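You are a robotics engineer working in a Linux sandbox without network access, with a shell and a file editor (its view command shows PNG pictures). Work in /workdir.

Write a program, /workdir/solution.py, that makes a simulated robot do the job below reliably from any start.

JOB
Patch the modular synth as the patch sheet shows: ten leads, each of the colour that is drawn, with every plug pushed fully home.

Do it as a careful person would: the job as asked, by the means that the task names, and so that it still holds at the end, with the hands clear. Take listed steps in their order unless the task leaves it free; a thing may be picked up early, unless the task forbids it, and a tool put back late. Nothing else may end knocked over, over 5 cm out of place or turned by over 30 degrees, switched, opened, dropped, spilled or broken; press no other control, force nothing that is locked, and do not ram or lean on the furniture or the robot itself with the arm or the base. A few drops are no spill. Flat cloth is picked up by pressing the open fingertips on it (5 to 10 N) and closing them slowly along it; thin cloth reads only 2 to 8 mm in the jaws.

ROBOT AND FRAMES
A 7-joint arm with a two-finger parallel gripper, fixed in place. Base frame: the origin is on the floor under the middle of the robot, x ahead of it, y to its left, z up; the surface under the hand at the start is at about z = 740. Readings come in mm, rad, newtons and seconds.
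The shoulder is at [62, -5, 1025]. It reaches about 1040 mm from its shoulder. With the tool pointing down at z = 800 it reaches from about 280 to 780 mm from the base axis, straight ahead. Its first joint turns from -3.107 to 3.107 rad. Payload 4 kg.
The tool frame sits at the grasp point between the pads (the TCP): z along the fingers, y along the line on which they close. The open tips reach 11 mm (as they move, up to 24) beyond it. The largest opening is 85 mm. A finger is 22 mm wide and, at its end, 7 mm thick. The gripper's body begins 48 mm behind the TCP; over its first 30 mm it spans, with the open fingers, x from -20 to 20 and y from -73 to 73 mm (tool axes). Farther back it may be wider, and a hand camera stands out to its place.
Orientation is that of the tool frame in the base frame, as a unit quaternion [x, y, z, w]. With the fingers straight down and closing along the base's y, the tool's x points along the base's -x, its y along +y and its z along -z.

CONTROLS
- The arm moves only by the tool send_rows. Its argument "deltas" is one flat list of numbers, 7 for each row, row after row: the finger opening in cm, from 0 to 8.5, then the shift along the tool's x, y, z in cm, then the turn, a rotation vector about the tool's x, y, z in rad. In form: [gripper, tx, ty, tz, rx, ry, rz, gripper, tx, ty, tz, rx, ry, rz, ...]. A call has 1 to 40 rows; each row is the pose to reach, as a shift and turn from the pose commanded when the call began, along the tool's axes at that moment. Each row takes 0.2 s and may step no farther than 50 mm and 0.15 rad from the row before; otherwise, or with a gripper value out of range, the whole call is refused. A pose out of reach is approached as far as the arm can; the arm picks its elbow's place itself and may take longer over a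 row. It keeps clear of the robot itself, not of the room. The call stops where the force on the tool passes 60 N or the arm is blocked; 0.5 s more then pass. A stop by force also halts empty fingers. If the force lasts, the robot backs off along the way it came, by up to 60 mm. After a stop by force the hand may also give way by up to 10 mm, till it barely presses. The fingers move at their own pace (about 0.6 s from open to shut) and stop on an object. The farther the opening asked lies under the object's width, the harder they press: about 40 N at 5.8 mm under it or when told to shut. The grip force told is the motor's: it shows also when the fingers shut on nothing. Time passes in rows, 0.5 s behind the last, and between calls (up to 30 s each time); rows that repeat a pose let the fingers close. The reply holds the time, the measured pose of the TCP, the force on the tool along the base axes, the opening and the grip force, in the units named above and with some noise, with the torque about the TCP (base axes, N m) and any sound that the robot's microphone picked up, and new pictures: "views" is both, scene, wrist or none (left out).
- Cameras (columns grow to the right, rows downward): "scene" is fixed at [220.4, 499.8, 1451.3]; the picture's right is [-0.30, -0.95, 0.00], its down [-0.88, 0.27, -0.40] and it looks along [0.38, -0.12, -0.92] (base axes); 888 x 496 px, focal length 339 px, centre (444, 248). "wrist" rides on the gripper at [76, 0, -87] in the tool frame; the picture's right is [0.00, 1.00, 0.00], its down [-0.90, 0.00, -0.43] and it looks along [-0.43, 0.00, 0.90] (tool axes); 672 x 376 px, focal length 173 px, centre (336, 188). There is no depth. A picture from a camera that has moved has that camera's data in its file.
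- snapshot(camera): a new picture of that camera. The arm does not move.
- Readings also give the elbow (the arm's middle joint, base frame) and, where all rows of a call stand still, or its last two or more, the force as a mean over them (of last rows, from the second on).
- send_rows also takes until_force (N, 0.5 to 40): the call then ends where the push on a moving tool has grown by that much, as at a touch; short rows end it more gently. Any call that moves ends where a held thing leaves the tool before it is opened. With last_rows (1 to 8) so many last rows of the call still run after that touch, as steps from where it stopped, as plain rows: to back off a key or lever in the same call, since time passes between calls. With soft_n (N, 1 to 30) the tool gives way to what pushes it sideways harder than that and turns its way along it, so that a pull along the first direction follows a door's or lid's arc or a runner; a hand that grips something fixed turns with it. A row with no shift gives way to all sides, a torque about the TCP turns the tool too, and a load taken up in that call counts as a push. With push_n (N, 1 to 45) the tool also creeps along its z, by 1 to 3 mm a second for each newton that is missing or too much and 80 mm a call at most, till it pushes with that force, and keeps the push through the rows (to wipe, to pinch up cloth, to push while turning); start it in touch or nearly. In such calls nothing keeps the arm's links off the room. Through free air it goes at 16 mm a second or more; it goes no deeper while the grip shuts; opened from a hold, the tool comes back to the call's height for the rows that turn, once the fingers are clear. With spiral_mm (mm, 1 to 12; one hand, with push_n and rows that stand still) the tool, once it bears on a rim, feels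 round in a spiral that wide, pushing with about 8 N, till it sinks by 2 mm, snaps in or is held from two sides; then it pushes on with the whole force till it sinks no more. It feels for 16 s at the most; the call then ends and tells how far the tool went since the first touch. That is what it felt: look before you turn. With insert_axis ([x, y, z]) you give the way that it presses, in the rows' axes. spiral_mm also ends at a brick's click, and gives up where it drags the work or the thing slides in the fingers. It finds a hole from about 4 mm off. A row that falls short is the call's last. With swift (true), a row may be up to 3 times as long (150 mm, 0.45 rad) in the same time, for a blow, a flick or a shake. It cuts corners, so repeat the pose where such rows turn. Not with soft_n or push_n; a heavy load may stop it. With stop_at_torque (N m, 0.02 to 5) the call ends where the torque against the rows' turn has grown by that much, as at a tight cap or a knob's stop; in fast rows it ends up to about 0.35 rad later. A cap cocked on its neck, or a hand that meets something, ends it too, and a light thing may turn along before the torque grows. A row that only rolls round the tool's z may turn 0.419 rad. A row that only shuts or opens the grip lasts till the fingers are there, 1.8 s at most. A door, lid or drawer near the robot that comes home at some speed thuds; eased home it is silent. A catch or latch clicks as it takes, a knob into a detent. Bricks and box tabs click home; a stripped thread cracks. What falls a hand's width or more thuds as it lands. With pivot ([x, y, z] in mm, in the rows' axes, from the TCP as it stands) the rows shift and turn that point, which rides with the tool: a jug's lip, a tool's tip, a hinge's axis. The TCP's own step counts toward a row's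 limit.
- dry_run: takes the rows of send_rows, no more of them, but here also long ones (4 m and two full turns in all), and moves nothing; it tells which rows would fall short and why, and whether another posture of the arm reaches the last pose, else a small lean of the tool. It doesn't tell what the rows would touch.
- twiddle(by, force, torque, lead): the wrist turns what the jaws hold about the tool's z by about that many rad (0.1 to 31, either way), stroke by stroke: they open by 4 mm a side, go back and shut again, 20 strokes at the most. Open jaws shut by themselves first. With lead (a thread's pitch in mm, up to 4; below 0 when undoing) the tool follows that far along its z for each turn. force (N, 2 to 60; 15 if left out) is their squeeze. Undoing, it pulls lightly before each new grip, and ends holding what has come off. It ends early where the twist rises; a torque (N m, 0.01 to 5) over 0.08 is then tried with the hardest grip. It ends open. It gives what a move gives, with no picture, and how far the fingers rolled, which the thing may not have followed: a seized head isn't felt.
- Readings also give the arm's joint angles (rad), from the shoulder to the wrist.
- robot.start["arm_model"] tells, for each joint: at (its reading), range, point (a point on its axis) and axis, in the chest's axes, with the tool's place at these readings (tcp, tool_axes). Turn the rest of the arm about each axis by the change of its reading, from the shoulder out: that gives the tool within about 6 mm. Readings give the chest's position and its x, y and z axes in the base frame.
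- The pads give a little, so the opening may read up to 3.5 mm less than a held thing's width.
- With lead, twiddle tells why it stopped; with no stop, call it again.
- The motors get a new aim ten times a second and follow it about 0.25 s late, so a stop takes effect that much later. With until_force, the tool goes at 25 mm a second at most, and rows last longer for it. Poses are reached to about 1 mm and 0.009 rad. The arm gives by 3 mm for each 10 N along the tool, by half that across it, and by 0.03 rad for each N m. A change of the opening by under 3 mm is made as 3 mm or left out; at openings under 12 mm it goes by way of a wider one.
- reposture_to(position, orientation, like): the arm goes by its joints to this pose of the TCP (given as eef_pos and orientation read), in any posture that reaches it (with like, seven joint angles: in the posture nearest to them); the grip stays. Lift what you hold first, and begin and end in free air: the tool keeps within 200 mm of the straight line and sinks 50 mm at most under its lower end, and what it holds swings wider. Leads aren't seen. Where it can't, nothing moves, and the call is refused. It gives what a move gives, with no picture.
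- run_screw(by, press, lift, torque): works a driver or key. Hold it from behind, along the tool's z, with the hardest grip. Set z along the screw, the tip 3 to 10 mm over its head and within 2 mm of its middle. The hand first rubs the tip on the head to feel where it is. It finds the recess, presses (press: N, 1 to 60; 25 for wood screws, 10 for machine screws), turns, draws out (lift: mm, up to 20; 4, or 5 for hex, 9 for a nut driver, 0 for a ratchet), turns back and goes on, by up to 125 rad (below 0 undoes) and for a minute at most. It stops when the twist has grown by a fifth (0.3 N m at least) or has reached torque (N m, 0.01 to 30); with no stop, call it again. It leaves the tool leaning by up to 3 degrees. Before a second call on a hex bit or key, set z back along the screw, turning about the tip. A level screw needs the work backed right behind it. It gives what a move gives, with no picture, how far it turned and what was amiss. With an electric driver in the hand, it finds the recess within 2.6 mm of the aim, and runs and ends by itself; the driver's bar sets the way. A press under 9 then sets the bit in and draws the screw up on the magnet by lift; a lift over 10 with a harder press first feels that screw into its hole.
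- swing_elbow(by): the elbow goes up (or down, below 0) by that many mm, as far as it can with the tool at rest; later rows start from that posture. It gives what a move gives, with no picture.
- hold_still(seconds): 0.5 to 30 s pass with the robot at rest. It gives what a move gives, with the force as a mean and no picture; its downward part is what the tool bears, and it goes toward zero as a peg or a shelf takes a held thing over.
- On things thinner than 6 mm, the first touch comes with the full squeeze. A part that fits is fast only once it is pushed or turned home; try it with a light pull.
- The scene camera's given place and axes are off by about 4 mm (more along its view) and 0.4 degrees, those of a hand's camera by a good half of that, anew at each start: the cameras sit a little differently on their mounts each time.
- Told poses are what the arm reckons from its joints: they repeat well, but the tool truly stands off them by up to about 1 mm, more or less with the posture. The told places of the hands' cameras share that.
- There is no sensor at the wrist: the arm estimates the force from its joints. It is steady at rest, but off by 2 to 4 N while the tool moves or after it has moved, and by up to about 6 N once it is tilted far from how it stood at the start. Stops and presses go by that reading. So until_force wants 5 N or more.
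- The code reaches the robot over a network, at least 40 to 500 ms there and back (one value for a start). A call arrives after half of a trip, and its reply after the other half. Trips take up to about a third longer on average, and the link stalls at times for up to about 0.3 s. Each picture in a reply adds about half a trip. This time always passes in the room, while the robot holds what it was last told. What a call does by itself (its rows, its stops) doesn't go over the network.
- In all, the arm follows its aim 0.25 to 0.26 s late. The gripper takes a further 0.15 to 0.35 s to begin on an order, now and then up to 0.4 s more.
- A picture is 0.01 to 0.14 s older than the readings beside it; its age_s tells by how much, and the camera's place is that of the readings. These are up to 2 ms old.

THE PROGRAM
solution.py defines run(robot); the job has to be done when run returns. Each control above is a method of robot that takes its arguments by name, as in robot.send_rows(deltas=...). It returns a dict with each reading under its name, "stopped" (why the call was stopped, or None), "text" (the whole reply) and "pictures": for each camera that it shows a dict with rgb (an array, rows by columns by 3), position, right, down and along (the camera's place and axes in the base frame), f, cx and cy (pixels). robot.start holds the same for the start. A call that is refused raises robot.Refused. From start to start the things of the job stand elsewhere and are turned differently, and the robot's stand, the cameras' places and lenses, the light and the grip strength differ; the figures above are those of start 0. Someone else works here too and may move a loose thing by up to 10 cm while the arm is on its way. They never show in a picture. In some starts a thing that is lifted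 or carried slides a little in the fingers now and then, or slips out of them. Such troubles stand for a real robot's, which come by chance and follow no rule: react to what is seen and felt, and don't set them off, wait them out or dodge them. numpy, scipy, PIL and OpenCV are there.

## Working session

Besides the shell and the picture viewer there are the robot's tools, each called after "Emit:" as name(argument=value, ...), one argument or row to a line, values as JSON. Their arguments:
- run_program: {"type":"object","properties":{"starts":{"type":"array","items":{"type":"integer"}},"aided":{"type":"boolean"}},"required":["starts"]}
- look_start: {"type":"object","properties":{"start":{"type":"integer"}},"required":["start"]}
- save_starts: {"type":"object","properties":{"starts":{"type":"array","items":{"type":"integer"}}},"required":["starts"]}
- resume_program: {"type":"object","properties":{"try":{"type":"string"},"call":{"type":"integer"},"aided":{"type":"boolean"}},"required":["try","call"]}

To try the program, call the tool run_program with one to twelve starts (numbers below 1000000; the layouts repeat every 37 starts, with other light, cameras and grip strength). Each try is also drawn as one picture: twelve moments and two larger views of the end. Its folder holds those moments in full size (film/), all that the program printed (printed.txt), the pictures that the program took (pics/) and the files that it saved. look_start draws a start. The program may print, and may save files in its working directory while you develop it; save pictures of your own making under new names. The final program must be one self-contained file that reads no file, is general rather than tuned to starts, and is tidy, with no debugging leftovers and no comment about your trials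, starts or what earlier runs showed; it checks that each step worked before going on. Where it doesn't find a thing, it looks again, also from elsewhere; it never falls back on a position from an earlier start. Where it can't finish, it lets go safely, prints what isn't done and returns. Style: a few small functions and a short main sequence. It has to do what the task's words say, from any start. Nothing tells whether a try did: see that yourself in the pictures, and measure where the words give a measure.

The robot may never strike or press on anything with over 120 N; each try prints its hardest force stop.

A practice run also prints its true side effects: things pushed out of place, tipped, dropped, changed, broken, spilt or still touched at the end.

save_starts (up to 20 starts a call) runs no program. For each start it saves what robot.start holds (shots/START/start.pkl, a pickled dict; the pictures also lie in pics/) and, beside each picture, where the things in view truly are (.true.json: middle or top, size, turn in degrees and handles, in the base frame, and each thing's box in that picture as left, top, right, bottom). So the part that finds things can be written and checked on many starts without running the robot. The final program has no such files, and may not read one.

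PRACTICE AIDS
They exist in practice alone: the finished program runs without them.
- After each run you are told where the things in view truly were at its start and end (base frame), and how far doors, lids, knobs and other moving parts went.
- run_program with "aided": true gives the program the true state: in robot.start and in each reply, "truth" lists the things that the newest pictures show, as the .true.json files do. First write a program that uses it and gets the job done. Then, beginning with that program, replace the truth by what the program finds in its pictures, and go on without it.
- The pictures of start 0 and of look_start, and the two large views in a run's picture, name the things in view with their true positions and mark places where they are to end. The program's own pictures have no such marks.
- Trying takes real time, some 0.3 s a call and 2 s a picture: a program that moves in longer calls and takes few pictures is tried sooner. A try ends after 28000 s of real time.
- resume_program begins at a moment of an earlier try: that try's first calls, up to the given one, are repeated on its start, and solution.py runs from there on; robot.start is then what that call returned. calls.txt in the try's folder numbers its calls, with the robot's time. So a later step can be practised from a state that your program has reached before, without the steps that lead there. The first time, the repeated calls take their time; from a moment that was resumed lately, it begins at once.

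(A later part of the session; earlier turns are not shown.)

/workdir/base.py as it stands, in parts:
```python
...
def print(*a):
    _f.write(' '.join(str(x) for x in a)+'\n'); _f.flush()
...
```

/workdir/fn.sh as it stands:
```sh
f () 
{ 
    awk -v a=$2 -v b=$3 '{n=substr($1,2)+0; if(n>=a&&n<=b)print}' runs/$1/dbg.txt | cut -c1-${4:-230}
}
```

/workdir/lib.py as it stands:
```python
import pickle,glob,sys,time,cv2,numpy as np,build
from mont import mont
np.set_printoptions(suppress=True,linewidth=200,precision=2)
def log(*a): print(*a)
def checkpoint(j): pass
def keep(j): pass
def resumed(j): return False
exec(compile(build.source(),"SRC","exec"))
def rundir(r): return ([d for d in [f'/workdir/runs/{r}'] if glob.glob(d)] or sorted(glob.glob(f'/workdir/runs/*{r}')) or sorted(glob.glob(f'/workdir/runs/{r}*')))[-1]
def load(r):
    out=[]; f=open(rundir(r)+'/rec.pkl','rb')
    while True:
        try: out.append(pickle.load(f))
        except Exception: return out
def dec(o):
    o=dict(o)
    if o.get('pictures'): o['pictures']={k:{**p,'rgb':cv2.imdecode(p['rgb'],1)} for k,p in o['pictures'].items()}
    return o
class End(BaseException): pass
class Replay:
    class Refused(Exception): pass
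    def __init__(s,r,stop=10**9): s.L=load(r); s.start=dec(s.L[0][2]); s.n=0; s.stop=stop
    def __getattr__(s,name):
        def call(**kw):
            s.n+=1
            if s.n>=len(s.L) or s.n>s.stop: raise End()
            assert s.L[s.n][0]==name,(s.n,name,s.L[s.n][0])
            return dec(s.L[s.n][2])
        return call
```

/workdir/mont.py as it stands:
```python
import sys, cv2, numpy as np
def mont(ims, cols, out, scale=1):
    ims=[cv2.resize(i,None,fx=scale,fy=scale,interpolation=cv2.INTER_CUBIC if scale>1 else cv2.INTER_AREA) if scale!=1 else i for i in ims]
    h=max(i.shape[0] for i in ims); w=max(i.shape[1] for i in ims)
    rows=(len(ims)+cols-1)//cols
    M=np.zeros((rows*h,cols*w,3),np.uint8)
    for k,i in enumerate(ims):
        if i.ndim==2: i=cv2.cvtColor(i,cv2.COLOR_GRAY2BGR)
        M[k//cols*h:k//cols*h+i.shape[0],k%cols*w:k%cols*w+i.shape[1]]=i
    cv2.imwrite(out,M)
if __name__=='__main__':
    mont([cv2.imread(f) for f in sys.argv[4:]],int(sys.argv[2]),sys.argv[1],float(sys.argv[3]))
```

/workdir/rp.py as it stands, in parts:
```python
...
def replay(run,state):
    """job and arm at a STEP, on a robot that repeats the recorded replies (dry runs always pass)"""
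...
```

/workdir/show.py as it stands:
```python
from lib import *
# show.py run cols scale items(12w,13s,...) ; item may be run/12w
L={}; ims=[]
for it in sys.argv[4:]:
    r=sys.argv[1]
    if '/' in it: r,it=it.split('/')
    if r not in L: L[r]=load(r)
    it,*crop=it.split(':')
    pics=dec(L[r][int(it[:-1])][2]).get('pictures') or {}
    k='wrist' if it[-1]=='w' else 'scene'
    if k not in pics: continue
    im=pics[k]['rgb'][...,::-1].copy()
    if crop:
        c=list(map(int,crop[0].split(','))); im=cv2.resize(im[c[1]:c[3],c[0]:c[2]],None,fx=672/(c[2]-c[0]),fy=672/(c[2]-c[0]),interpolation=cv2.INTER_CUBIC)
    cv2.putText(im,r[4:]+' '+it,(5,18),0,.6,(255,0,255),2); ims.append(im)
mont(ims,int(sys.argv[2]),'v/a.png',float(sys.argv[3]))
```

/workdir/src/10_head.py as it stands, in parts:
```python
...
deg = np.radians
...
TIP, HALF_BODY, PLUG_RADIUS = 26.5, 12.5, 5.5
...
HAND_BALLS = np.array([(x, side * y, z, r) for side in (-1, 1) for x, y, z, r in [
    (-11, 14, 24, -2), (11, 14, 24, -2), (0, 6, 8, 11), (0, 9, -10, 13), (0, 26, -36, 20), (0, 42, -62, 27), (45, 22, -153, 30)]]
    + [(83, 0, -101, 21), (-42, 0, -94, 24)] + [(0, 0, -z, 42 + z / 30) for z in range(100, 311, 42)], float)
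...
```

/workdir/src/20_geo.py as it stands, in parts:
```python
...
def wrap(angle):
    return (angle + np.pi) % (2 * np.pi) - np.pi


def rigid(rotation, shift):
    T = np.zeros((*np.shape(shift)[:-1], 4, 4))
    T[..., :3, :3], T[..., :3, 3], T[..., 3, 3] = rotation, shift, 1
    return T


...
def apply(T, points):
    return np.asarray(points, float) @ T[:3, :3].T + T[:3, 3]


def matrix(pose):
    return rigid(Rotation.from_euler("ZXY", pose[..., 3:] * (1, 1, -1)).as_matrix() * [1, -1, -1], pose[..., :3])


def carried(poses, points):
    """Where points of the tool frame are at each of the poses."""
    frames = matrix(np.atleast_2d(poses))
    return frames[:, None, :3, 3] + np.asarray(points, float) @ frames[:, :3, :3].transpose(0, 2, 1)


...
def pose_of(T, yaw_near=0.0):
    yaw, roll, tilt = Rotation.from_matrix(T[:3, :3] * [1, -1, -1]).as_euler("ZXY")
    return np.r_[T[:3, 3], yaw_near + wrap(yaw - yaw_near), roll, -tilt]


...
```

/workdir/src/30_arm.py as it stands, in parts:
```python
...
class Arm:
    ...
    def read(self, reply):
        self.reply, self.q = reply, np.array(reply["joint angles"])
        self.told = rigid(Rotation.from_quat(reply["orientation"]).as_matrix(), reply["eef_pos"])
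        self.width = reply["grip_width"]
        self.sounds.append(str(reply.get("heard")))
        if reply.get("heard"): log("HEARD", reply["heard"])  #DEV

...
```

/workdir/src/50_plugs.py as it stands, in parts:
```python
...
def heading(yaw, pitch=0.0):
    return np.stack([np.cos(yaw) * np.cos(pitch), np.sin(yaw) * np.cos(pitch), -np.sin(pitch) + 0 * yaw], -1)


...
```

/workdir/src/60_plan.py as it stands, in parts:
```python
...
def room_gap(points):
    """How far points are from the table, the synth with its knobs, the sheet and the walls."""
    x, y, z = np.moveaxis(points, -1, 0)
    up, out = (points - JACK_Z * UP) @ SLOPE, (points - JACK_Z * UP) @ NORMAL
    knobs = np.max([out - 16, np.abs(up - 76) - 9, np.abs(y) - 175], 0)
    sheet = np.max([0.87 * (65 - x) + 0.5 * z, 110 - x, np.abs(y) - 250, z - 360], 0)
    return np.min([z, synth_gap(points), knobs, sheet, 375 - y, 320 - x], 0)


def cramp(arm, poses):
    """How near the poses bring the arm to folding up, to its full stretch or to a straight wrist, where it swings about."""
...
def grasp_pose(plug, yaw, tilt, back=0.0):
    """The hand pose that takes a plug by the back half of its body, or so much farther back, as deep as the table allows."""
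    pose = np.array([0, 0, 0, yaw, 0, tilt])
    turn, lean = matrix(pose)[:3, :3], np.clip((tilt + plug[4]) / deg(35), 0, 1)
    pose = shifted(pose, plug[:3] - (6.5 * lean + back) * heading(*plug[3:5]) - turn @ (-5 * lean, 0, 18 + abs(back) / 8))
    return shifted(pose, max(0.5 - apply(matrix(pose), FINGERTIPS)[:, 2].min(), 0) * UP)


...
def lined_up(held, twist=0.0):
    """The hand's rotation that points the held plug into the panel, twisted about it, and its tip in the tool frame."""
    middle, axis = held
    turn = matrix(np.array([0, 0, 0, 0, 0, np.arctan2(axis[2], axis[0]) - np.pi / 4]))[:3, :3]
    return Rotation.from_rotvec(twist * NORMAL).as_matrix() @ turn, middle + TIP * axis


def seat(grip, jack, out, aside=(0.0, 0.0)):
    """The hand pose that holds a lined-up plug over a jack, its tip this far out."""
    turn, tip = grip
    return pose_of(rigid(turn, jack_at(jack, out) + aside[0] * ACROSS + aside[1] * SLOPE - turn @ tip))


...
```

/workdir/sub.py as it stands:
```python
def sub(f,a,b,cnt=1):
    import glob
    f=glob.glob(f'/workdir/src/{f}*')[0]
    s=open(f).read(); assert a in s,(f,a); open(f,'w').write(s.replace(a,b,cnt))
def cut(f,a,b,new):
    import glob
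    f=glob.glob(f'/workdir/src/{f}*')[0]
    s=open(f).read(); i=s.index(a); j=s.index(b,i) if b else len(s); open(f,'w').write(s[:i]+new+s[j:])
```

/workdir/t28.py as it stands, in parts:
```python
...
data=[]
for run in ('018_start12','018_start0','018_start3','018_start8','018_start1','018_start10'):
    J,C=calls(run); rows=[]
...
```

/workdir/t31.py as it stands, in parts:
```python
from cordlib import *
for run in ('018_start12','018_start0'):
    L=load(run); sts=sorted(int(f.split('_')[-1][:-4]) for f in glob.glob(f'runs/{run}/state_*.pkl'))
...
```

View /workdir/v/a.png

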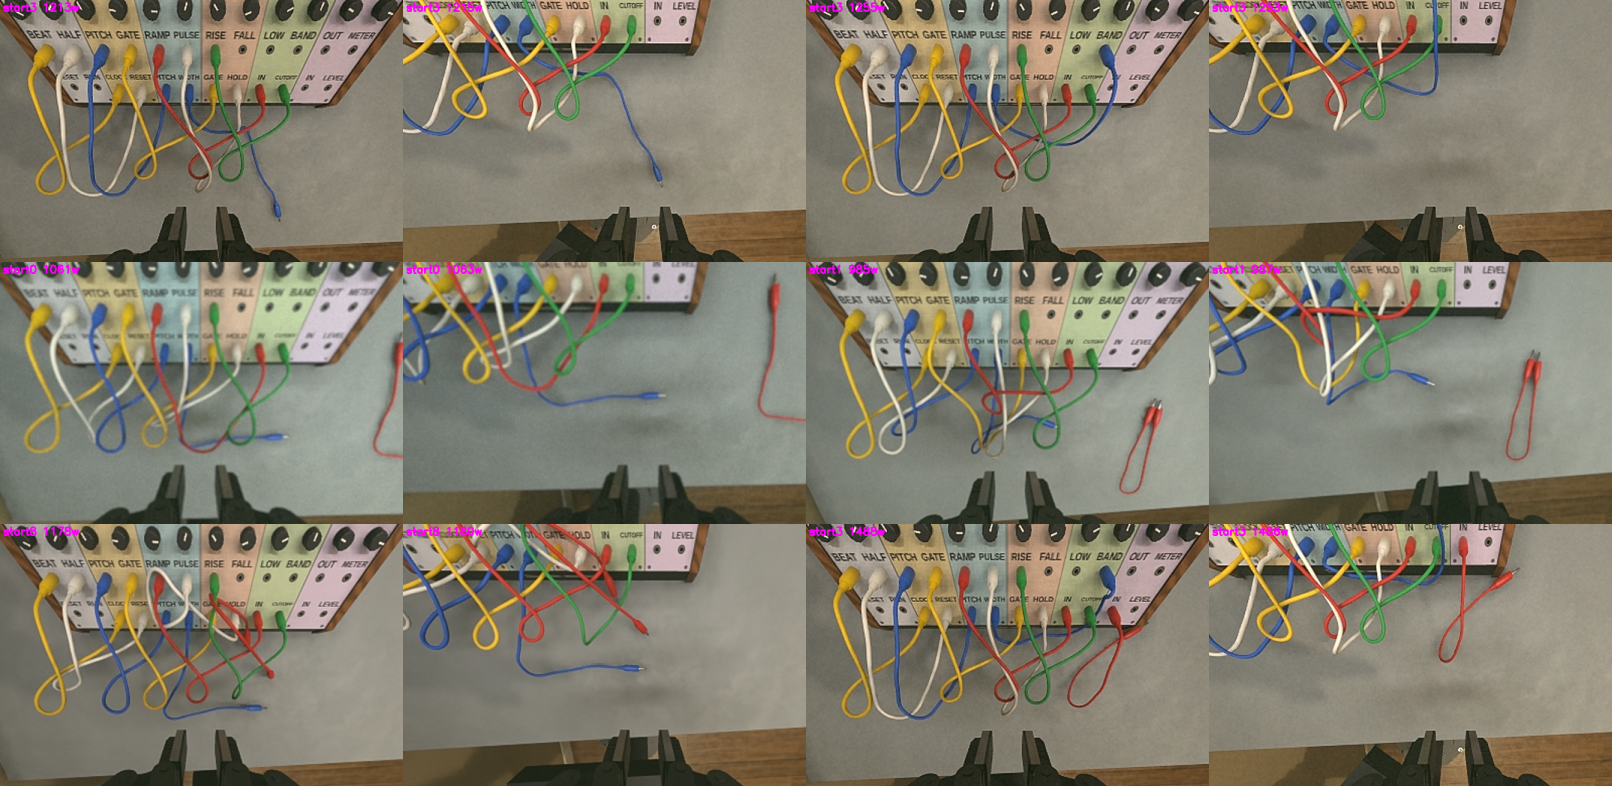

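```bash
cd /workdir; . fn.sh; f 018_start1 991 1162 200 | grep -v "dry\|fit\|swing"; echo; f 018_start8 313 450 200 | grep "STEP\|close\|held\|grasp\|lowered"; echo;  f 018_start12 236 401 200 | grep "STEP\|close\|held\|grasp\|lowered"
```

```text
[991 1417s 1688r] STEP blue (1, 9) [-0.73  0.48  0.06  1.54 -0.14  1.02  0.75]
[991 1417s 1689r] loose blue [-100.33  -64.81    7.93   -1.94    0.48]
[991 1417s 1689r] end [-103.94  -65.38    0.23]
[997 1427s 1698r] close [-100.33  -64.81    7.93   -1.94   -0.08    0.48] 2
[997 1427s 1698r] TROUBLE the plug is not where it was
[1013 1445s 1713r] STEP blue (1, 9) [ 0.6   0.57 -0.19  1.39  0.23  1.1  -0.95]
[1013 1445s 1713r] loose blue [-100.27  -64.77    7.38   -1.93    0.48]
[1013 1445s 1713r] end [-102.86  -65.13    2.74]
[1023 1461s 1726r] close [-100.27  -64.77    7.38   -1.93   -0.08    0.48] 2 [-99.48 -64.54   6.69  -1.93  -0.06   0.68]
[1024 1461s 1727r] grasp [-180.     22.93] 2 0
[1026 1465s 1729r] lowered False [-0.67 -0.01  0.22] [-0.98 -1.3   0.5 ]
[1028 1468s 1734r] held [ 1.29 -0.13  0.01] 0.6 10.8
[1028 1468s 1734r] regrasp
[1033 1474s 1747r] lowered True [-0.43 -1.12  0.32] [ 0.15 -1.59  1.1 ]
[1048 1492s 1774r] STEP blue (1, 9) [ 0.79  0.56  0.11  1.4   0.04  1.08 -0.81]
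[1048 1492s 1774r] loose blue [-134.53  -92.86    6.86   -2.01    0.5 ]
[1048 1492s 1774r] end [-134.72  -94.82   11.88]
[1059 1508s 1791r] close [-134.53  -92.86    6.86   -2.01   -0.05    0.5 ] 3 [-134.16  -93.46    7.12   -2.01   -0.04    0.69]
[1060 1508s 1792r] grasp [ 0. 12.] 1 0
[1062 1511s 1799r] lowered False [0.15 0.55 0.21] [-1.49 -1.25  0.5 ]
[1064 1514s 1808r] held [-0.64  0.3  -0.  ] 0.66 10.8
[1064 1514s 1808r] regrasp
[1070 1521s 1822r] lowered False [ 1.43  0.31 -0.04] [-0.27 -1.43  0.9 ]
[1085 1539s 1853r] STEP blue (1, 9) [ 0.32  0.68 -0.73  1.38  0.59  1.2  -1.22]
[1085 1539s 1853r] loose blue [-114.58  -94.41    7.41   -1.92    0.51]
[1085 1539s 1853r] end [-116.91 -102.27   11.4 ]
[1096 1554s 1866r] close [-114.58  -94.41    7.41   -1.92   -0.01    0.51] 2 [-113.81  -93.37    6.89   -1.89   -0.13    0.65]
[1098 1554s 1867r] grasp [  0. -24.] 0 0
[1100 1558s 1869r] lowered False [0.28 1.08 0.53] [-0.38 -1.24  1.8 ]
[1102 1561s 1874r] held [0.18 0.24 0.01] 0.38 10.8
[1102 1561s 1874r] regrasp
[1107 1567s 1887r] lowered False [1.   0.54 0.82] [-1.63 -0.86  5.2 ]
[1124 1588s 1915r] STEP blue (1, 9) [ 0.41  0.63 -0.54  1.38  0.46  1.16 -1.12]
[1124 1588s 1916r] loose blue [-133.53  -94.64    7.26   -2.      0.5 ]
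[1124 1588s 1916r] end [-133.36  -94.18    1.74]
[1134 1601s 1926r] close [-133.53  -94.64    7.26   -2.     -0.03    0.5 ] 2 [-132.83  -94.66    6.3    -1.98   -0.11    0.66]
[1137 1601s 1928r] grasp [0. 0.] 8 0
[1139 1606s 1937r] lowered False [-0.18 -0.27  0.05] [-0.96 -0.49  0.2 ]
[1141 1609s 1948r] held [ 0.15  0.54 -0.  ] 0.62 10.8
[1141 1609s 1948r] regrasp
[1147 1616s 1963r] lowered True [-0.06 -0.38  7.68] [ 0.49 -1.96  0.8 ]
[1162 1634s 1980r] STEP blue (1, 9) [ 0.33  0.67 -0.7   1.37  0.58  1.2  -1.2 ]
[1162 1634s 1981r] loose blue [-44.51 -33.91  10.48  -1.31   0.34]
[1162 1634s 1981r] end [-42.21 -32.81  16.14]
[1162 1634s 1981r] TROUBLE no way to take the plug

[313 544s 546r] STEP white (0, 3) [-0.77  0.56  0.18  1.4  -0.22  1.1   0.94]
[322 560s 558r] close [-113.28  -17.29    8.12    0.17   -0.02    0.77] 3 [-116.35  -18.09    7.9     0.15   -0.11    0.82]
[323 560s 559r] grasp [  0. -12.] 0 0
[325 564s 561r] lowered False [-2.29  1.07  1.41] [-0.63  0.36 -0.2 ]
[327 567s 565r] held [-2.51 -2.42 -0.03] 0.17 10.7
[327 567s 565r] regrasp
[331 578s 580r] lowered False [-2.21  0.86  2.15] [-1.52  0.3  -0.5 ]
[347 604s 604r] STEP white (0, 3) [-0.54  0.6   0.58  1.41 -0.46  1.17  1.13]
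[354 619s 620r] close [-112.95  -11.38    8.56    1.09   -0.04    0.77] 2 [-113.23   -9.61    7.29    1.09   -0.02    0.88]
[355 619s 621r] grasp [10. 48.] 0 0
[357 624s 624r] lowered False [-2.45  0.65  1.45] [-2.83  1.81 -0.9 ]
[359 627s 629r] held [1.68 0.45 0.03] 0.74 11.1
[359 627s 629r] regrasp
[362 634s 642r] lowered False [-2.35  1.15  1.99] [-2.5   1.43 -0.4 ]
[378 660s 663r] STEP white (0, 3) [-0.4   0.66  0.84  1.41 -0.64  1.24  1.26]
[389 680s 679r] close [-84.65 -55.7    8.14   0.98  -0.06   0.8 ] 3 [-84.7  -54.32   7.05   0.98   0.01   0.91] [-108.02  -38.64    7.37    0.99    0.07    0.89]
[391 680s 681r] grasp [10. 48.] 0 0
[393 686s 683r] lowered False [-0.32  0.17  0.82] [-3.24  1.98  0.  ]
[396 690s 690r] held [ 2.01 -0.41  0.02] 0.76 11.1
[396 690s 690r] regrasp
[399 697s 700r] lowered False [ 0.34  0.45 -0.17] [-2.42  1.64  0.6 ]
[415 722s 718r] STEP white (0, 3) [ 0.69  0.42  0.06  1.63  0.07  0.98 -0.73]
[424 739s 730r] close [-115.06  -60.15    7.93    0.99   -0.05    0.78] 2 [-115.21  -59.92    9.16    0.99    0.04    0.86]
[426 739s 731r] grasp [10. 48.] 0 0
[428 744s 733r] lowered False [-0.16 -0.3   0.16] [-3.1  -0.11  1.  ]
[431 749s 740r] held [ 2.47 -0.04  0.03] 0.74 11.1
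[431 749s 740r] regrasp
[434 756s 751r] lowered False [0.75 0.02 0.09] [-2.28  1.05  1.8 ]
[450 781s 772r] STEP white (0, 3) [ 0.62  0.43 -0.04  1.63  0.13  0.98 -0.78]

[236 400s 408r] STEP yellow (0, 2) [ 0.44  0.4  -0.15  1.67  0.17  0.96 -0.65]
[243 411s 418r] close [-67.28  48.81   6.78  -0.07  -0.01   0.45] 3 [-68.28  49.05   4.53  -0.08  -0.     0.55]
[244 411s 418r] grasp [0. 0.] 0 0
[246 415s 421r] lowered False [-0.55 -0.74  0.3 ] [ 0.2  0.4 -0.6]
[248 418s 426r] held [-0.13  1.41  0.  ] 0.45 10.8
[248 418s 426r] regrasp
[252 429s 447r] lowered False [-1.05 -0.38  0.2 ] [-0.4  0.2 -0.5]
[268 452s 469r] STEP yellow (0, 2) [-0.7   0.77  0.32  1.03 -0.35  1.3   1.02]
[277 468s 483r] close [-70.67  88.24   5.02   0.65  -0.01   0.44] 3 [-71.78  87.46   4.5    0.65   0.     0.55]
[279 468s 484r] grasp [0. 0.] 0 0
[281 472s 486r] lowered False [ 0.16  0.28 -0.8 ] [1.31 0.79 0.6 ]
[283 476s 491r] held [0.22 1.16 0.01] 0.44 10.8
[283 476s 491r] regrasp
[286 485s 508r] lowered False [ 0.78  0.4  -0.1 ] [ 1.18 -1.71 -0.1 ]
[301 507s 525r] STEP yellow (0, 2) [-0.59  0.79  0.55  1.04 -0.52  1.34  1.11]
[310 525s 536r] close [-63.06  51.63   5.54   0.56  -0.04   0.45] 3 [-63.98  51.07   4.63   0.55  -0.01   0.56]
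[312 525s 537r] grasp [0. 0.] 0 0
[314 530s 539r] lowered False [-0.6   0.2  -0.11] [0.21 0.8  0.9 ]
[316 535s 543r] held [0.7  1.39 0.01] 0.47 10.8
[316 535s 543r] regrasp
[319 544s 560r] lowered False [-1.12  0.69  0.41] [-1.19  0.61 -0.7 ]
[335 568s 577r] STEP yellow (0, 2) [-0.63  0.78  0.46  1.04 -0.45  1.32  1.07]
[346 586s 590r] close [-83.36  79.47   5.47   0.83  -0.     0.43] 3 [-84.2   78.67   4.7    0.84  -0.02   0.56]
[349 586s 592r] grasp [10. 36.] 0 0
[352 594s 597r] lowered False [ 0.29 -0.13  0.02] [-1.9   0.02 -1.5 ]
[353 596s 599r] TROUBLE the fingers closed to 0.0 mm, not on one plug
[401 678s 667r] STEP yellow (0, 2) [-0.79  0.76  0.11  1.03 -0.19  1.28  0.93]
```

```bash
cd /workdir; cat > t33.py <<'E'
from lib import *
import re
for d in sorted(glob.glob(f'runs/{sys.argv[1]}*')):
    run=d.split('/')[-1]; L=load(run); T=open(d+'/dbg.txt').read(); B=T.split(' STEP ')
    for k in range(1,len(B)-1):
        if 'regrasp' not in B[k]: continue
        n0=int(re.findall(r'\[(\d+) ',B[k-1])[-1]); st=pickle.load(open(f'{d}/state_{n0}.pkl','rb'))[1]
        m=re.search(r'regrasp.*?\[(\d+) \d+s \d+r\] lowered',B[k],re.S)
        if not m: continue
        o=L[int(m[1])][2]; H=np.linalg.inv(st['work'])@rigid(Rotation.from_quat(o['orientation']).as_matrix(),o['eef_pos'])
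        p=pose_of(H); c=re.search(r'close \[([^\]]*)\]',B[k+1]); c0=re.search(r'close \[([^\]]*)\]',B[k])
        f=lambda c:(lambda v:f'({v[0]:.0f},{v[1]:.0f},{np.degrees(wrap(v[3])):.0f})')([float(x) for x in c[1].split()]) if c else None
        print(run[4:],n0,B[k][:14].split('[')[0],f(c0),'laid',apply(H,(0,0,20))[:2].round(),np.degrees(p[[3,5]]).round(),'next',f(c),re.search(r'grasp (\[.*?\])',B[k+1])[1] if 'grasp [' in B[k+1] else '')
E
python3 t33.py 018
```

```text
start0 204 yellow (0, 2)  (-116,39,2) laid [-87.  57.] [-30.   0.] next (-87,57,-27) [ 0. 48.]
start0 320 white (0, 3)  (-71,-97,5) laid [ -69. -101.] [30. 12.] next (-67,-101,27) [ 0. 48.]
start0 432 blue (0, 4)  (-80,-185,-4) laid [ -90. -143.] [30. 12.] next (-90,-142,22) [ 0. 48.]
start0 667 white (0, 7)  (87,-274,175) laid [ -70. -333.] [75. 24.] next (-68,-333,-113) [ 0. 48.]
start0 699 white (0, 7)  (-68,-333,-113) laid [ -89. -293.] [-105.   48.] next (29,-350,-88) [10. 42.]
start0 801 white (1, 5)  (-43,-166,-67) laid [ -71. -270.] [-75.  42.] next (-64,-232,-77) [ 0. 48.]
start0 878 red (0, 8)  (-145,-257,22) laid [-157. -294.] [15. 12.] next (-145,-257,40) [ 0. 48.]
start0 1067 blue (1, 9)  (-131,-130,-89) laid [-151. -174.] [-75.  12.] next (-141,-147,-95) [10. 36.]
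start1 201 yellow (0, 2)  (-154,15,-2) laid [-150.   73.] [-45. -12.] next (-127,53,-32) [ 0. 48.]
start1 306 white (0, 3)  (-91,-31,1) laid [-89. -32.] [-60.   0.] next (-87,-33,-50) [ 0. 48.]
start1 414 blue (0, 4)  (-98,-167,10) laid [ -68. -164.] [ 75. -12.] next (-47,-190,43) [ 0. 48.]
start1 654 white (0, 7)  (4,-275,168) laid [ -69. -316.] [-75.  -1.] next (-41,-307,91) [ 0. 48.]
start1 845 red (1, 4)  (-88,-138,-69) laid [ -89. -296.] [-105.    0.] next (-84,-285,-72) [ 0. 42.]
start1 1013 blue (1, 9)  (-100,-65,-111) laid [-170. -148.] [90. 25.] next (-135,-93,-115) [ 0. 12.]
start1 1048 blue (1, 9)  (-135,-93,-115) laid [-148. -182.] [-105.   12.] next (-115,-94,-110) [  0. -24.]
start1 1085 blue (1, 9)  (-115,-94,-110) laid [-169. -149.] [-90. -24.] next (-134,-95,-115) [0. 0.]
start1 1124 blue (1, 9)  (-134,-95,-115) laid [ -90. -212.] [-105.    0.] next None 
start10 215 yellow (0, 2)  (-125,31,-6) laid [-108.   69.] [-30.  -0.] next (-106,66,-19) [ 0. 48.]
start10 328 white (0, 3)  (-140,-37,-6) laid [-150.  -37.] [-60.   0.] next (-146,-43,-49) [ 0. 48.]
start10 442 blue (0, 4)  (-142,-177,-39) laid [-147. -137.] [-75.   0.] next (-141,-146,-36) [0. 0.]
start10 475 blue (0, 4)  (-141,-146,-36) laid [-107. -125.] [-60.   1.] next (-108,-127,-26) [-10.  36.]
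start10 550 blue (1, 2)  (-176,-67,-113) laid [-187. -111.] [-120.   42.] next (-179,-100,-112) [ 0. 48.]
start10 625 blue (0, 5)  (-183,-424,-145) laid [-149. -421.] [-120.   48.] next (-150,-420,-124) [ 0. 48.]
start12 236 yellow (0, 2)  (-67,49,-4) laid [-73.  87.] [75. -0.] next (-71,88,37) [0. 0.]
start12 268 yellow (0, 2)  (-71,88,37) laid [-70.  47.] [75.  0.] next (-63,52,32) [0. 0.]
start12 301 yellow (0, 2)  (-63,52,32) laid [-93.  71.] [75. -0.] next (-83,79,48) [10. 36.]
start12 510 white (0, 3)  (-92,-23,23) laid [-88. -24.] [60.  0.] next (-88,-25,50) [ 0. 48.]
start3 209 yellow (0, 2)  (-116,65,-6) laid [-89.  84.] [-45.   0.] next (-87,81,-37) [ 0. 48.]
start3 316 white (0, 3)  (-102,-10,49) laid [-92. -68.] [60. 48.] next (-91,-66,56) [ 0. 48.]
start3 350 white (0, 3)  (-91,-66,56) laid [-111. -103.] [60. 48.] next (-110,-101,58) [ 0. 48.]
start3 464 blue (0, 4)  (-87,-150,10) laid [ -68. -207.] [45. -0.] next (-81,-186,46) [-0. 48.]
start3 664 yellow (1, 3)  (-93,-106,-88) laid [-107. -213.] [-105.   35.] next (-98,-111,-103) [ 0. 36.]
start3 775 white (0, 7)  (132,-269,-152) laid [ -75. -389.] [60. 37.] next (-44,-210,133) [-10.  36.]
start3 928 red (0, 8)  (-95,-252,-19) laid [ -70. -229.] [30. -0.] next (-70,-229,17) [ 0. 36.]
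start3 1062 green (0, 9)  (83,-516,-33) laid [ -73. -508.] [-0. 24.] next (-75,-507,-53) [ 0. 12.]
start3 1095 green (0, 9)  (-75,-507,-53) laid [ -70. -508.] [-90.  13.] next (-72,-512,-75) [ 0. 48.]
start3 1379 red (1, 8)  (-38,-205,-68) laid [-109. -334.] [90. 36.] next (-89,-263,-87) [ 0. 36.]
start8 208 yellow (0, 2)  (-84,52,5) laid [-69.  91.] [-45.  -0.] next (-64,87,-29) [-10.  48.]
start8 313 white (0, 3)  (-113,-17,10) laid [-112.  -17.] [ 90. -12.] next (-113,-11,62) [10. 48.]
start8 347 white (0, 3)  (-113,-11,62) laid [-113.  -48.] [90. 48.] next (-85,-56,56) [10. 48.]
start8 378 white (0, 3)  (-85,-56,56) laid [ -90. -113.] [75. 48.] next (-115,-60,57) [10. 48.]
start8 415 white (0, 3)  (-115,-60,57) laid [-110.  -98.] [75. 48.] next (-79,-107,44) [10. 48.]
start8 629 blue (0, 5)  (-155,-212,-11) laid [-123. -226.] [-120.   13.] next (-125,-188,46) [-0. 48.]
start8 665 blue (0, 5)  (-125,-188,46) laid [-171. -199.] [60. 48.] next (-170,-196,61) [ 0. 48.]
start8 844 white (0, 7)  (43,-256,-167) laid [ -92. -340.] [60. 12.] next (-90,-340,-118) [ 0. 48.]
start8 954 red (0, 8)  (-76,-238,-14) laid [ -95. -303.] [30. -0.] next (-76,-241,22) [10. 48.]
start8 1184 blue (1, 9)  (-142,-98,-95) laid [-150. -182.] [-105.  -12.] next (-136,-144,-96) [ 0. 36.]
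start8 1289 blue (1, 9)  (-124,-109,-90) laid [-131. -187.] [-105.  -24.] next (-106,-105,-82) [  0. -24.]
start8 1329 blue (1, 9)  (-106,-105,-82) laid [ -90. -204.] [-90. -24.] next (-103,-103,-76) [-180.     36.51]
```

```bash
cd /workdir; python3 - <<'E'
from sub import *
sub('60','knobs = np.max([out - 16, np.abs(up - 76) - 9, np.abs(y) - 175], 0)','knobs = np.linalg.norm(np.maximum([out - 16, np.abs(up - 76) - 9, np.abs(y) - 175], 0), axis=0)')
E
cat > t34.py <<'E'
from rp import *
for run,st in (('018_start0',1099),('018_start3',1219),('018_start12',693)):
    arm,job,col,jack=replay(run,st); print(run,arm.shoulder)
    for jack in ((1,9),(0,10),(1,7)):
      print(jack)
      for slant in (48,42,36,30,24,18):
        plug=np.array([0,0,5.5,0,0]); g=grasp_pose(plug,0,deg(slant)); to=np.linalg.inv(matrix(g)); held=(apply(to,plug[:3]),to[:3,:3]@heading(0,0))
        s=''
        for tw in (-60,-45,-30,-15,0,15,30,45,60):
            grip=lined_up(held,deg(tw)); poses=[seat(grip,jack,25),seat(grip,jack,-12)]
            balls, radii = carried(poses, HAND_BALLS[:, :3]), HAND_BALLS[:, 3]
            gp=room_gap(balls)-radii; p=arm.plugs.query(balls, distance_upper_bound=70)[0]-radii-PLUG_RADIUS
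            s+=f' {gp[:,2:11].min():3.0f}/{min(p.min(),99):2.0f}/{cramp(arm,poses):3.0f} '
        print(slant,held[0].round(),s)
E
python3 t34.py
```

```text
018_start0 [-667.43  -52.55  284.91]
(1, 9)
48 [-3.  0. 25.]    5/24/  0    3/26/  0    2/29/  0    3/32/  0    3/36/  0    3/32/  0    2/29/  0    3/26/  0    5/24/  0 
42 [-2.  0. 25.]    4/24/  0    2/26/  0    2/29/  0    2/32/  4    2/36/  4    2/32/  0    2/29/  0    2/21/  0    4/18/  0 
36 [-2.  0. 25.]    3/24/  0    2/26/  8    1/29/ 16    1/32/ 20    2/36/ 20    1/32/ 16    1/29/  7    2/15/  0    3/10/  0 
30 [-1.  0. 24.]    2/24/ 11    1/26/ 24   -0/29/ 32   -0/32/ 36    1/36/ 36   -0/32/ 31   -0/26/ 22    1/10/  9    2/ 2/  0 
24 [-1.  0. 23.]   -2/24/ 26   -2/26/ 39   -2/29/ 47   -2/32/ 51   -2/36/ 51   -2/32/ 46   -2/23/ 37   -2/ 5/ 24   -2/-6/  8 
18 [-0.  0. 22.]   -5/24/ 41   -5/26/ 53   -5/29/ 62   -5/32/ 66   -5/36/ 65   -5/32/ 61   -5/21/ 52   -5/ 0/ 39   -5/-14/ 22 
(0, 10)
48 [-3.  0. 25.]    8/18/  0    8/14/  0    8/12/  0    8/12/  0    8/11/  0    8/ 7/  0    8/ 4/  0    8/ 1/  0    8/-1/  0 
42 [-2.  0. 25.]    7/18/  0    7/14/  0    7/12/  0    7/12/  0    7/11/  0    7/ 7/  0    7/ 4/  0    7/ 0/  0    7/-3/  0 
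36 [-2.  0. 25.]    7/18/  0    7/14/  0    7/12/  4    7/12/  7    7/12/  4    7/ 7/  0    7/ 4/  0    7/-0/  0    7/-5/  0 
30 [-1.  0. 24.]    6/18/  4    6/14/ 14    6/12/ 20    6/12/ 23    6/11/ 20    6/ 7/ 14    6/ 4/  4    6/-1/  0    6/-7/  0 
24 [-1.  0. 23.]    5/18/ 20    4/14/ 30    3/12/ 36    3/12/ 38    5/11/ 36    5/ 7/ 30    5/ 4/ 19    5/-2/  6   -2/-9/  0 
18 [-0.  0. 22.]   -1/18/ 34   -3/14/ 44   -3/12/ 50   -3/12/ 52   -3/11/ 50   -3/ 7/ 44    3/ 4/ 34   -5/-3/ 21  -21/-14/  4 
(1, 7)
48 [-3.  0. 25.]    5/18/  0    3/14/  0    2/12/  0    3/12/  0    3/11/  0    3/ 7/  0    2/ 4/  0    3/ 1/  0    5/-1/  0 
42 [-2.  0. 25.]    4/18/  0    2/14/  0    2/12/  0    2/12/  1    2/11/  3    2/ 7/  1    2/ 4/  0    2/ 0/  0    4/-3/  0 
36 [-2.  0. 25.]    3/18/  0    2/14/  0    1/12/ 10    1/12/ 17    2/12/ 19    1/ 7/ 17    1/ 4/ 11    2/-0/  1    3/-5/  0 
30 [-1.  0. 24.]    2/18/  0    1/14/ 15   -0/12/ 26   -0/12/ 33    1/11/ 35   -0/ 7/ 33   -0/ 4/ 27    1/-1/ 17    2/-7/  3 
24 [-1.  0. 23.]   -2/18/ 15   -2/14/ 30   -2/12/ 41   -2/12/ 48   -2/11/ 50   -2/ 7/ 48   -2/ 4/ 42   -2/-2/ 32   -2/-9/ 18 
18 [-0.  0. 22.]   -5/18/ 29   -5/14/ 44   -5/12/ 55   -5/12/ 62   -5/11/ 65   -5/ 7/ 63   -5/ 4/ 57   -5/-3/ 46   -5/-14/ 32 
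018_start3 [-541.51  -37.82  285.72]
(1, 9)
48 [-3.  0. 25.]    5/24/  0    3/26/  0    2/29/  0    3/32/  0    3/36/  0    3/32/  0    2/29/  0    3/26/  0    5/24/  0 
42 [-2.  0. 25.]    4/24/  0    2/26/  0    2/29/  0    2/32/  0    2/36/  0    2/32/  0    2/29/  0    2/21/  0    4/18/  0 
36 [-2.  0. 25.]    3/24/  0    2/26/  0    1/29/  0    1/32/  0    2/36/  0    1/32/  0    1/29/  0    2/15/  0    3/10/  0 
30 [-1.  0. 24.]    2/24/  0    1/26/  0   -0/29/  0   -0/32/  0    1/36/  0   -0/32/  0   -0/26/  0    1/10/  0    2/ 2/  0 
24 [-1.  0. 23.]   -2/24/  0   -2/26/  0   -2/29/  0   -2/32/  0   -2/36/  0   -2/32/  0   -2/23/  0   -2/ 5/  0   -2/-6/  0 
18 [-0.  0. 22.]   -5/24/  0   -5/26/  0   -5/29/  3   -5/32/  6   -5/36/  4   -5/32/  0   -5/21/  0   -5/ 0/  0   -5/-14/  0 
(0, 10)
48 [-3.  0. 25.]    8/18/  0    8/14/  0    8/12/  0    8/12/  0    8/11/  0    8/ 7/  0    8/ 4/  0    8/ 1/  0    8/-1/  0 
42 [-2.  0. 25.]    7/18/  0    7/14/  0    7/12/  0    7/12/  0    7/11/  0    7/ 7/  0    7/ 4/  0    7/ 0/  0    7/-3/  0 
36 [-2.  0. 25.]    7/18/  0    7/14/  0    7/12/  0    7/12/  0    7/12/  0    7/ 7/  0    7/ 4/  0    7/-0/  0    7/-5/  0 
30 [-1.  0. 24.]    6/18/  0    6/14/  0    6/12/  0    6/12/  0    6/11/  0    6/ 7/  0    6/ 4/  0    6/-1/  0    6/-7/  0 
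24 [-1.  0. 23.]    5/18/  0    4/14/  0    3/12/  0    3/12/  0    5/11/  0    5/ 7/  0    5/ 4/  0    5/-2/  0   -2/-9/  0 
18 [-0.  0. 22.]   -1/18/  0   -3/14/  0   -3/12/  0   -3/12/  0   -3/11/  0   -3/ 7/  0    3/ 4/  0   -5/-3/  0  -21/-14/  0 
(1, 7)
48 [-3.  0. 25.]    5/18/  0    3/14/  0    2/12/  0    3/12/  0    3/11/  0    3/ 7/  0    2/ 4/  0    3/ 1/  0    5/-1/  0 
42 [-2.  0. 25.]    4/18/  0    2/14/  0    2/12/  0    2/12/  0    2/11/  0    2/ 7/  0    2/ 4/  0    2/ 0/  0    4/-3/  0 
36 [-2.  0. 25.]    3/18/  0    2/14/  0    1/12/  0    1/12/  0    2/12/  0    1/ 7/  0    1/ 4/  0    2/-0/  0    3/-5/  0 
30 [-1.  0. 24.]    2/18/  0    1/14/  0   -0/12/  0   -0/12/  0    1/11/  0   -0/ 7/  0   -0/ 4/  0    1/-1/  0    2/-7/  0 
24 [-1.  0. 23.]   -2/18/  0   -2/14/  0   -2/12/  0   -2/12/  0   -2/11/  0   -2/ 7/  0   -2/ 4/  0   -2/-2/  0   -2/-9/  0 
18 [-0.  0. 22.]   -5/18/  0   -5/14/  0   -5/12/  0   -5/12/  1   -5/11/  2   -5/ 7/  0   -5/ 4/  0   -5/-3/  0   -5/-14/  0 
018_start12 [-507.89   22.62  284.42]
(1, 9)
48 [-3.  0. 25.]    5/99/  0    3/99/  0    2/99/  0    3/99/  0    3/99/  0    3/99/  0    2/99/  0    3/99/  0    5/99/  0 
42 [-2.  0. 25.]    4/99/  0    2/99/  0    2/99/  0    2/99/  0    2/99/  0    2/99/  0    2/99/  0    2/99/  0    4/99/  0 
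36 [-2.  0. 25.]    3/99/  0    2/99/  0    1/99/  0    1/99/  0    2/99/  0    1/99/  0    1/99/  0    2/99/  0    3/99/  0 
30 [-1.  0. 24.]    2/99/  0    1/99/  0   -0/99/  0   -0/99/  0    1/99/  0   -0/99/  0   -0/99/  0    1/99/  0    2/99/  0 
24 [-1.  0. 23.]   -2/99/  0   -2/99/  0   -2/99/  0   -2/99/  0   -2/99/  0   -2/99/  0   -2/99/  0   -2/99/  0   -2/99/  0 
18 [-0.  0. 22.]   -5/99/  0   -5/99/  0   -5/99/  0   -5/99/  0   -5/99/  0   -5/99/  0   -5/99/  0   -5/99/  0   -5/99/  0 
(0, 10)
48 [-3.  0. 25.]    8/99/  0    8/99/  0    8/99/  0    8/99/  0    8/99/  0    8/99/  0    8/99/  0    8/99/  0    8/99/  0 
42 [-2.  0. 25.]    7/99/  0    7/99/  0    7/99/  0    7/99/  0    7/99/  0    7/99/  0    7/99/  0    7/99/  0    7/99/  0 
36 [-2.  0. 25.]    7/99/  0    7/99/  0    7/99/  0    7/99/  0    7/99/  0    7/99/  0    7/99/  0    7/99/  0    7/99/  0 
30 [-1.  0. 24.]    6/99/  0    6/99/  0    6/99/  0    6/99/  0    6/99/  0    6/99/  0    6/99/  0    6/99/  0    6/99/  0 
24 [-1.  0. 23.]    5/99/  0    4/99/  0    3/99/  0    3/99/  0    5/99/  0    5/99/  0    5/99/  0    5/99/  0   -2/99/  0 
18 [-0.  0. 22.]   -1/99/  0   -3/99/  0   -3/99/  0   -3/99/  0   -3/99/  0   -3/99/  0    3/99/  0   -5/99/  0  -21/99/  0 
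(1, 7)
48 [-3.  0. 25.]    5/99/  0    3/99/  0    2/99/  0    3/99/  0    3/99/  0    3/99/  0    2/99/  0    3/99/  0    5/35/  0 
42 [-2.  0. 25.]    4/99/  0    2/99/  0    2/99/  0    2/99/  0    2/99/  0    2/99/  0    2/99/  0    2/99/  0    4/31/  0 
36 [-2.  0. 25.]    3/99/  0    2/99/  0    1/99/  0    1/99/  0    2/99/  0    1/99/  0    1/99/  0    2/99/  0    3/27/  0 
30 [-1.  0. 24.]    2/99/  0    1/99/  0   -0/99/  0   -0/99/  0    1/99/  0   -0/99/  0   -0/99/  0    1/99/  0    2/23/  0 
24 [-1.  0. 23.]   -2/99/  0   -2/99/  0   -2/99/  0   -2/99/  0   -2/99/  0   -2/99/  0   -2/99/  0   -2/99/  0   -2/19/  0 
18 [-0.  0. 22.]   -5/99/  0   -5/99/  0   -5/99/  0   -5/99/  0   -5/99/  0   -5/99/  0   -5/99/  0   -5/99/  0   -5/17/  0 
```

```bash
cd /workdir; . fn.sh; f 018_start10 700 742 260 | grep -v "dry\|fit\|swing"; f 018_start8 776 801 260 | grep -v "dry\|fit\|swing"; python3 - <<'E'
from lib import *
import subprocess
items=[]
for run,a,b in (('018_start10',690,711),('018_start1',991,997),('018_start8',776,786)):
    L=load(run); items+=[f'{run}/{i}w' for i in range(a,b+1) if L[i][2].get('pictures')]
print(items)
subprocess.run(['python3','show.py','x','3','0.75',*items[2:]])
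E
```

```text
[700 1072s 1163r] STEP yellow (0, 6) [ 0.15  0.62 -0.09  1.33 -0.03  1.07  0.56]
[700 1072s 1163r] loose yellow [  70.39 -423.67    7.1    -0.24    0.51] [-203.86 -446.07    6.34   -2.69    0.42]
[711 1091s 1179r] close [-203.86 -446.07    6.34   -2.69   -0.      0.42] 3
[711 1091s 1179r] TROUBLE the plug is not where it was
[730 1119s 1201r] STEP yellow (0, 6) [ 1.34  0.74 -0.37  1.12  0.37  1.24 -0.93]
[730 1119s 1202r] loose yellow [  70.52 -423.47    6.73   -0.25    0.5 ] [-203.74 -445.74    6.18   -2.63    0.41]
[741 1138s 1216r] close [-203.74 -445.74    6.18   -2.63    0.05    0.41] 3
[741 1138s 1216r] TROUBLE the plug is not where it was
[776 1363s 1418r] STEP yellow (1, 3) [-0.45  0.64  0.75  1.41 -0.58  1.21  1.22]
[776 1363s 1419r] loose yellow [-119.41 -227.29   12.24   -1.43    0.5 ]
[776 1363s 1419r] end [-121.3  -220.67   14.17]
[786 1379s 1432r] close [-119.41 -227.29   12.24   -1.43    0.01    0.5 ] 3
[786 1379s 1432r] TROUBLE the plug is not where it was
[801 1402s 1448r] STEP yellow (1, 3) [ 0.65  0.42  0.    1.63  0.11  0.98 -0.77]
[801 1402s 1448r] loose yellow [-119.4  -227.14   12.31   -1.44    0.49]
[801 1402s 1448r] end [-118.77 -218.95   16.17]
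['018_start10/690w', '018_start10/692w', '018_start10/694w', '018_start10/696w', '018_start10/698w', '018_start10/700w', '018_start10/705w', '018_start10/707w', '018_start10/710w', '018_start1/991w', '018_start1/994w', '018_start1/996w', '018_start8/776w', '018_start8/781w', '018_start8/783w', '018_start8/785w']
```

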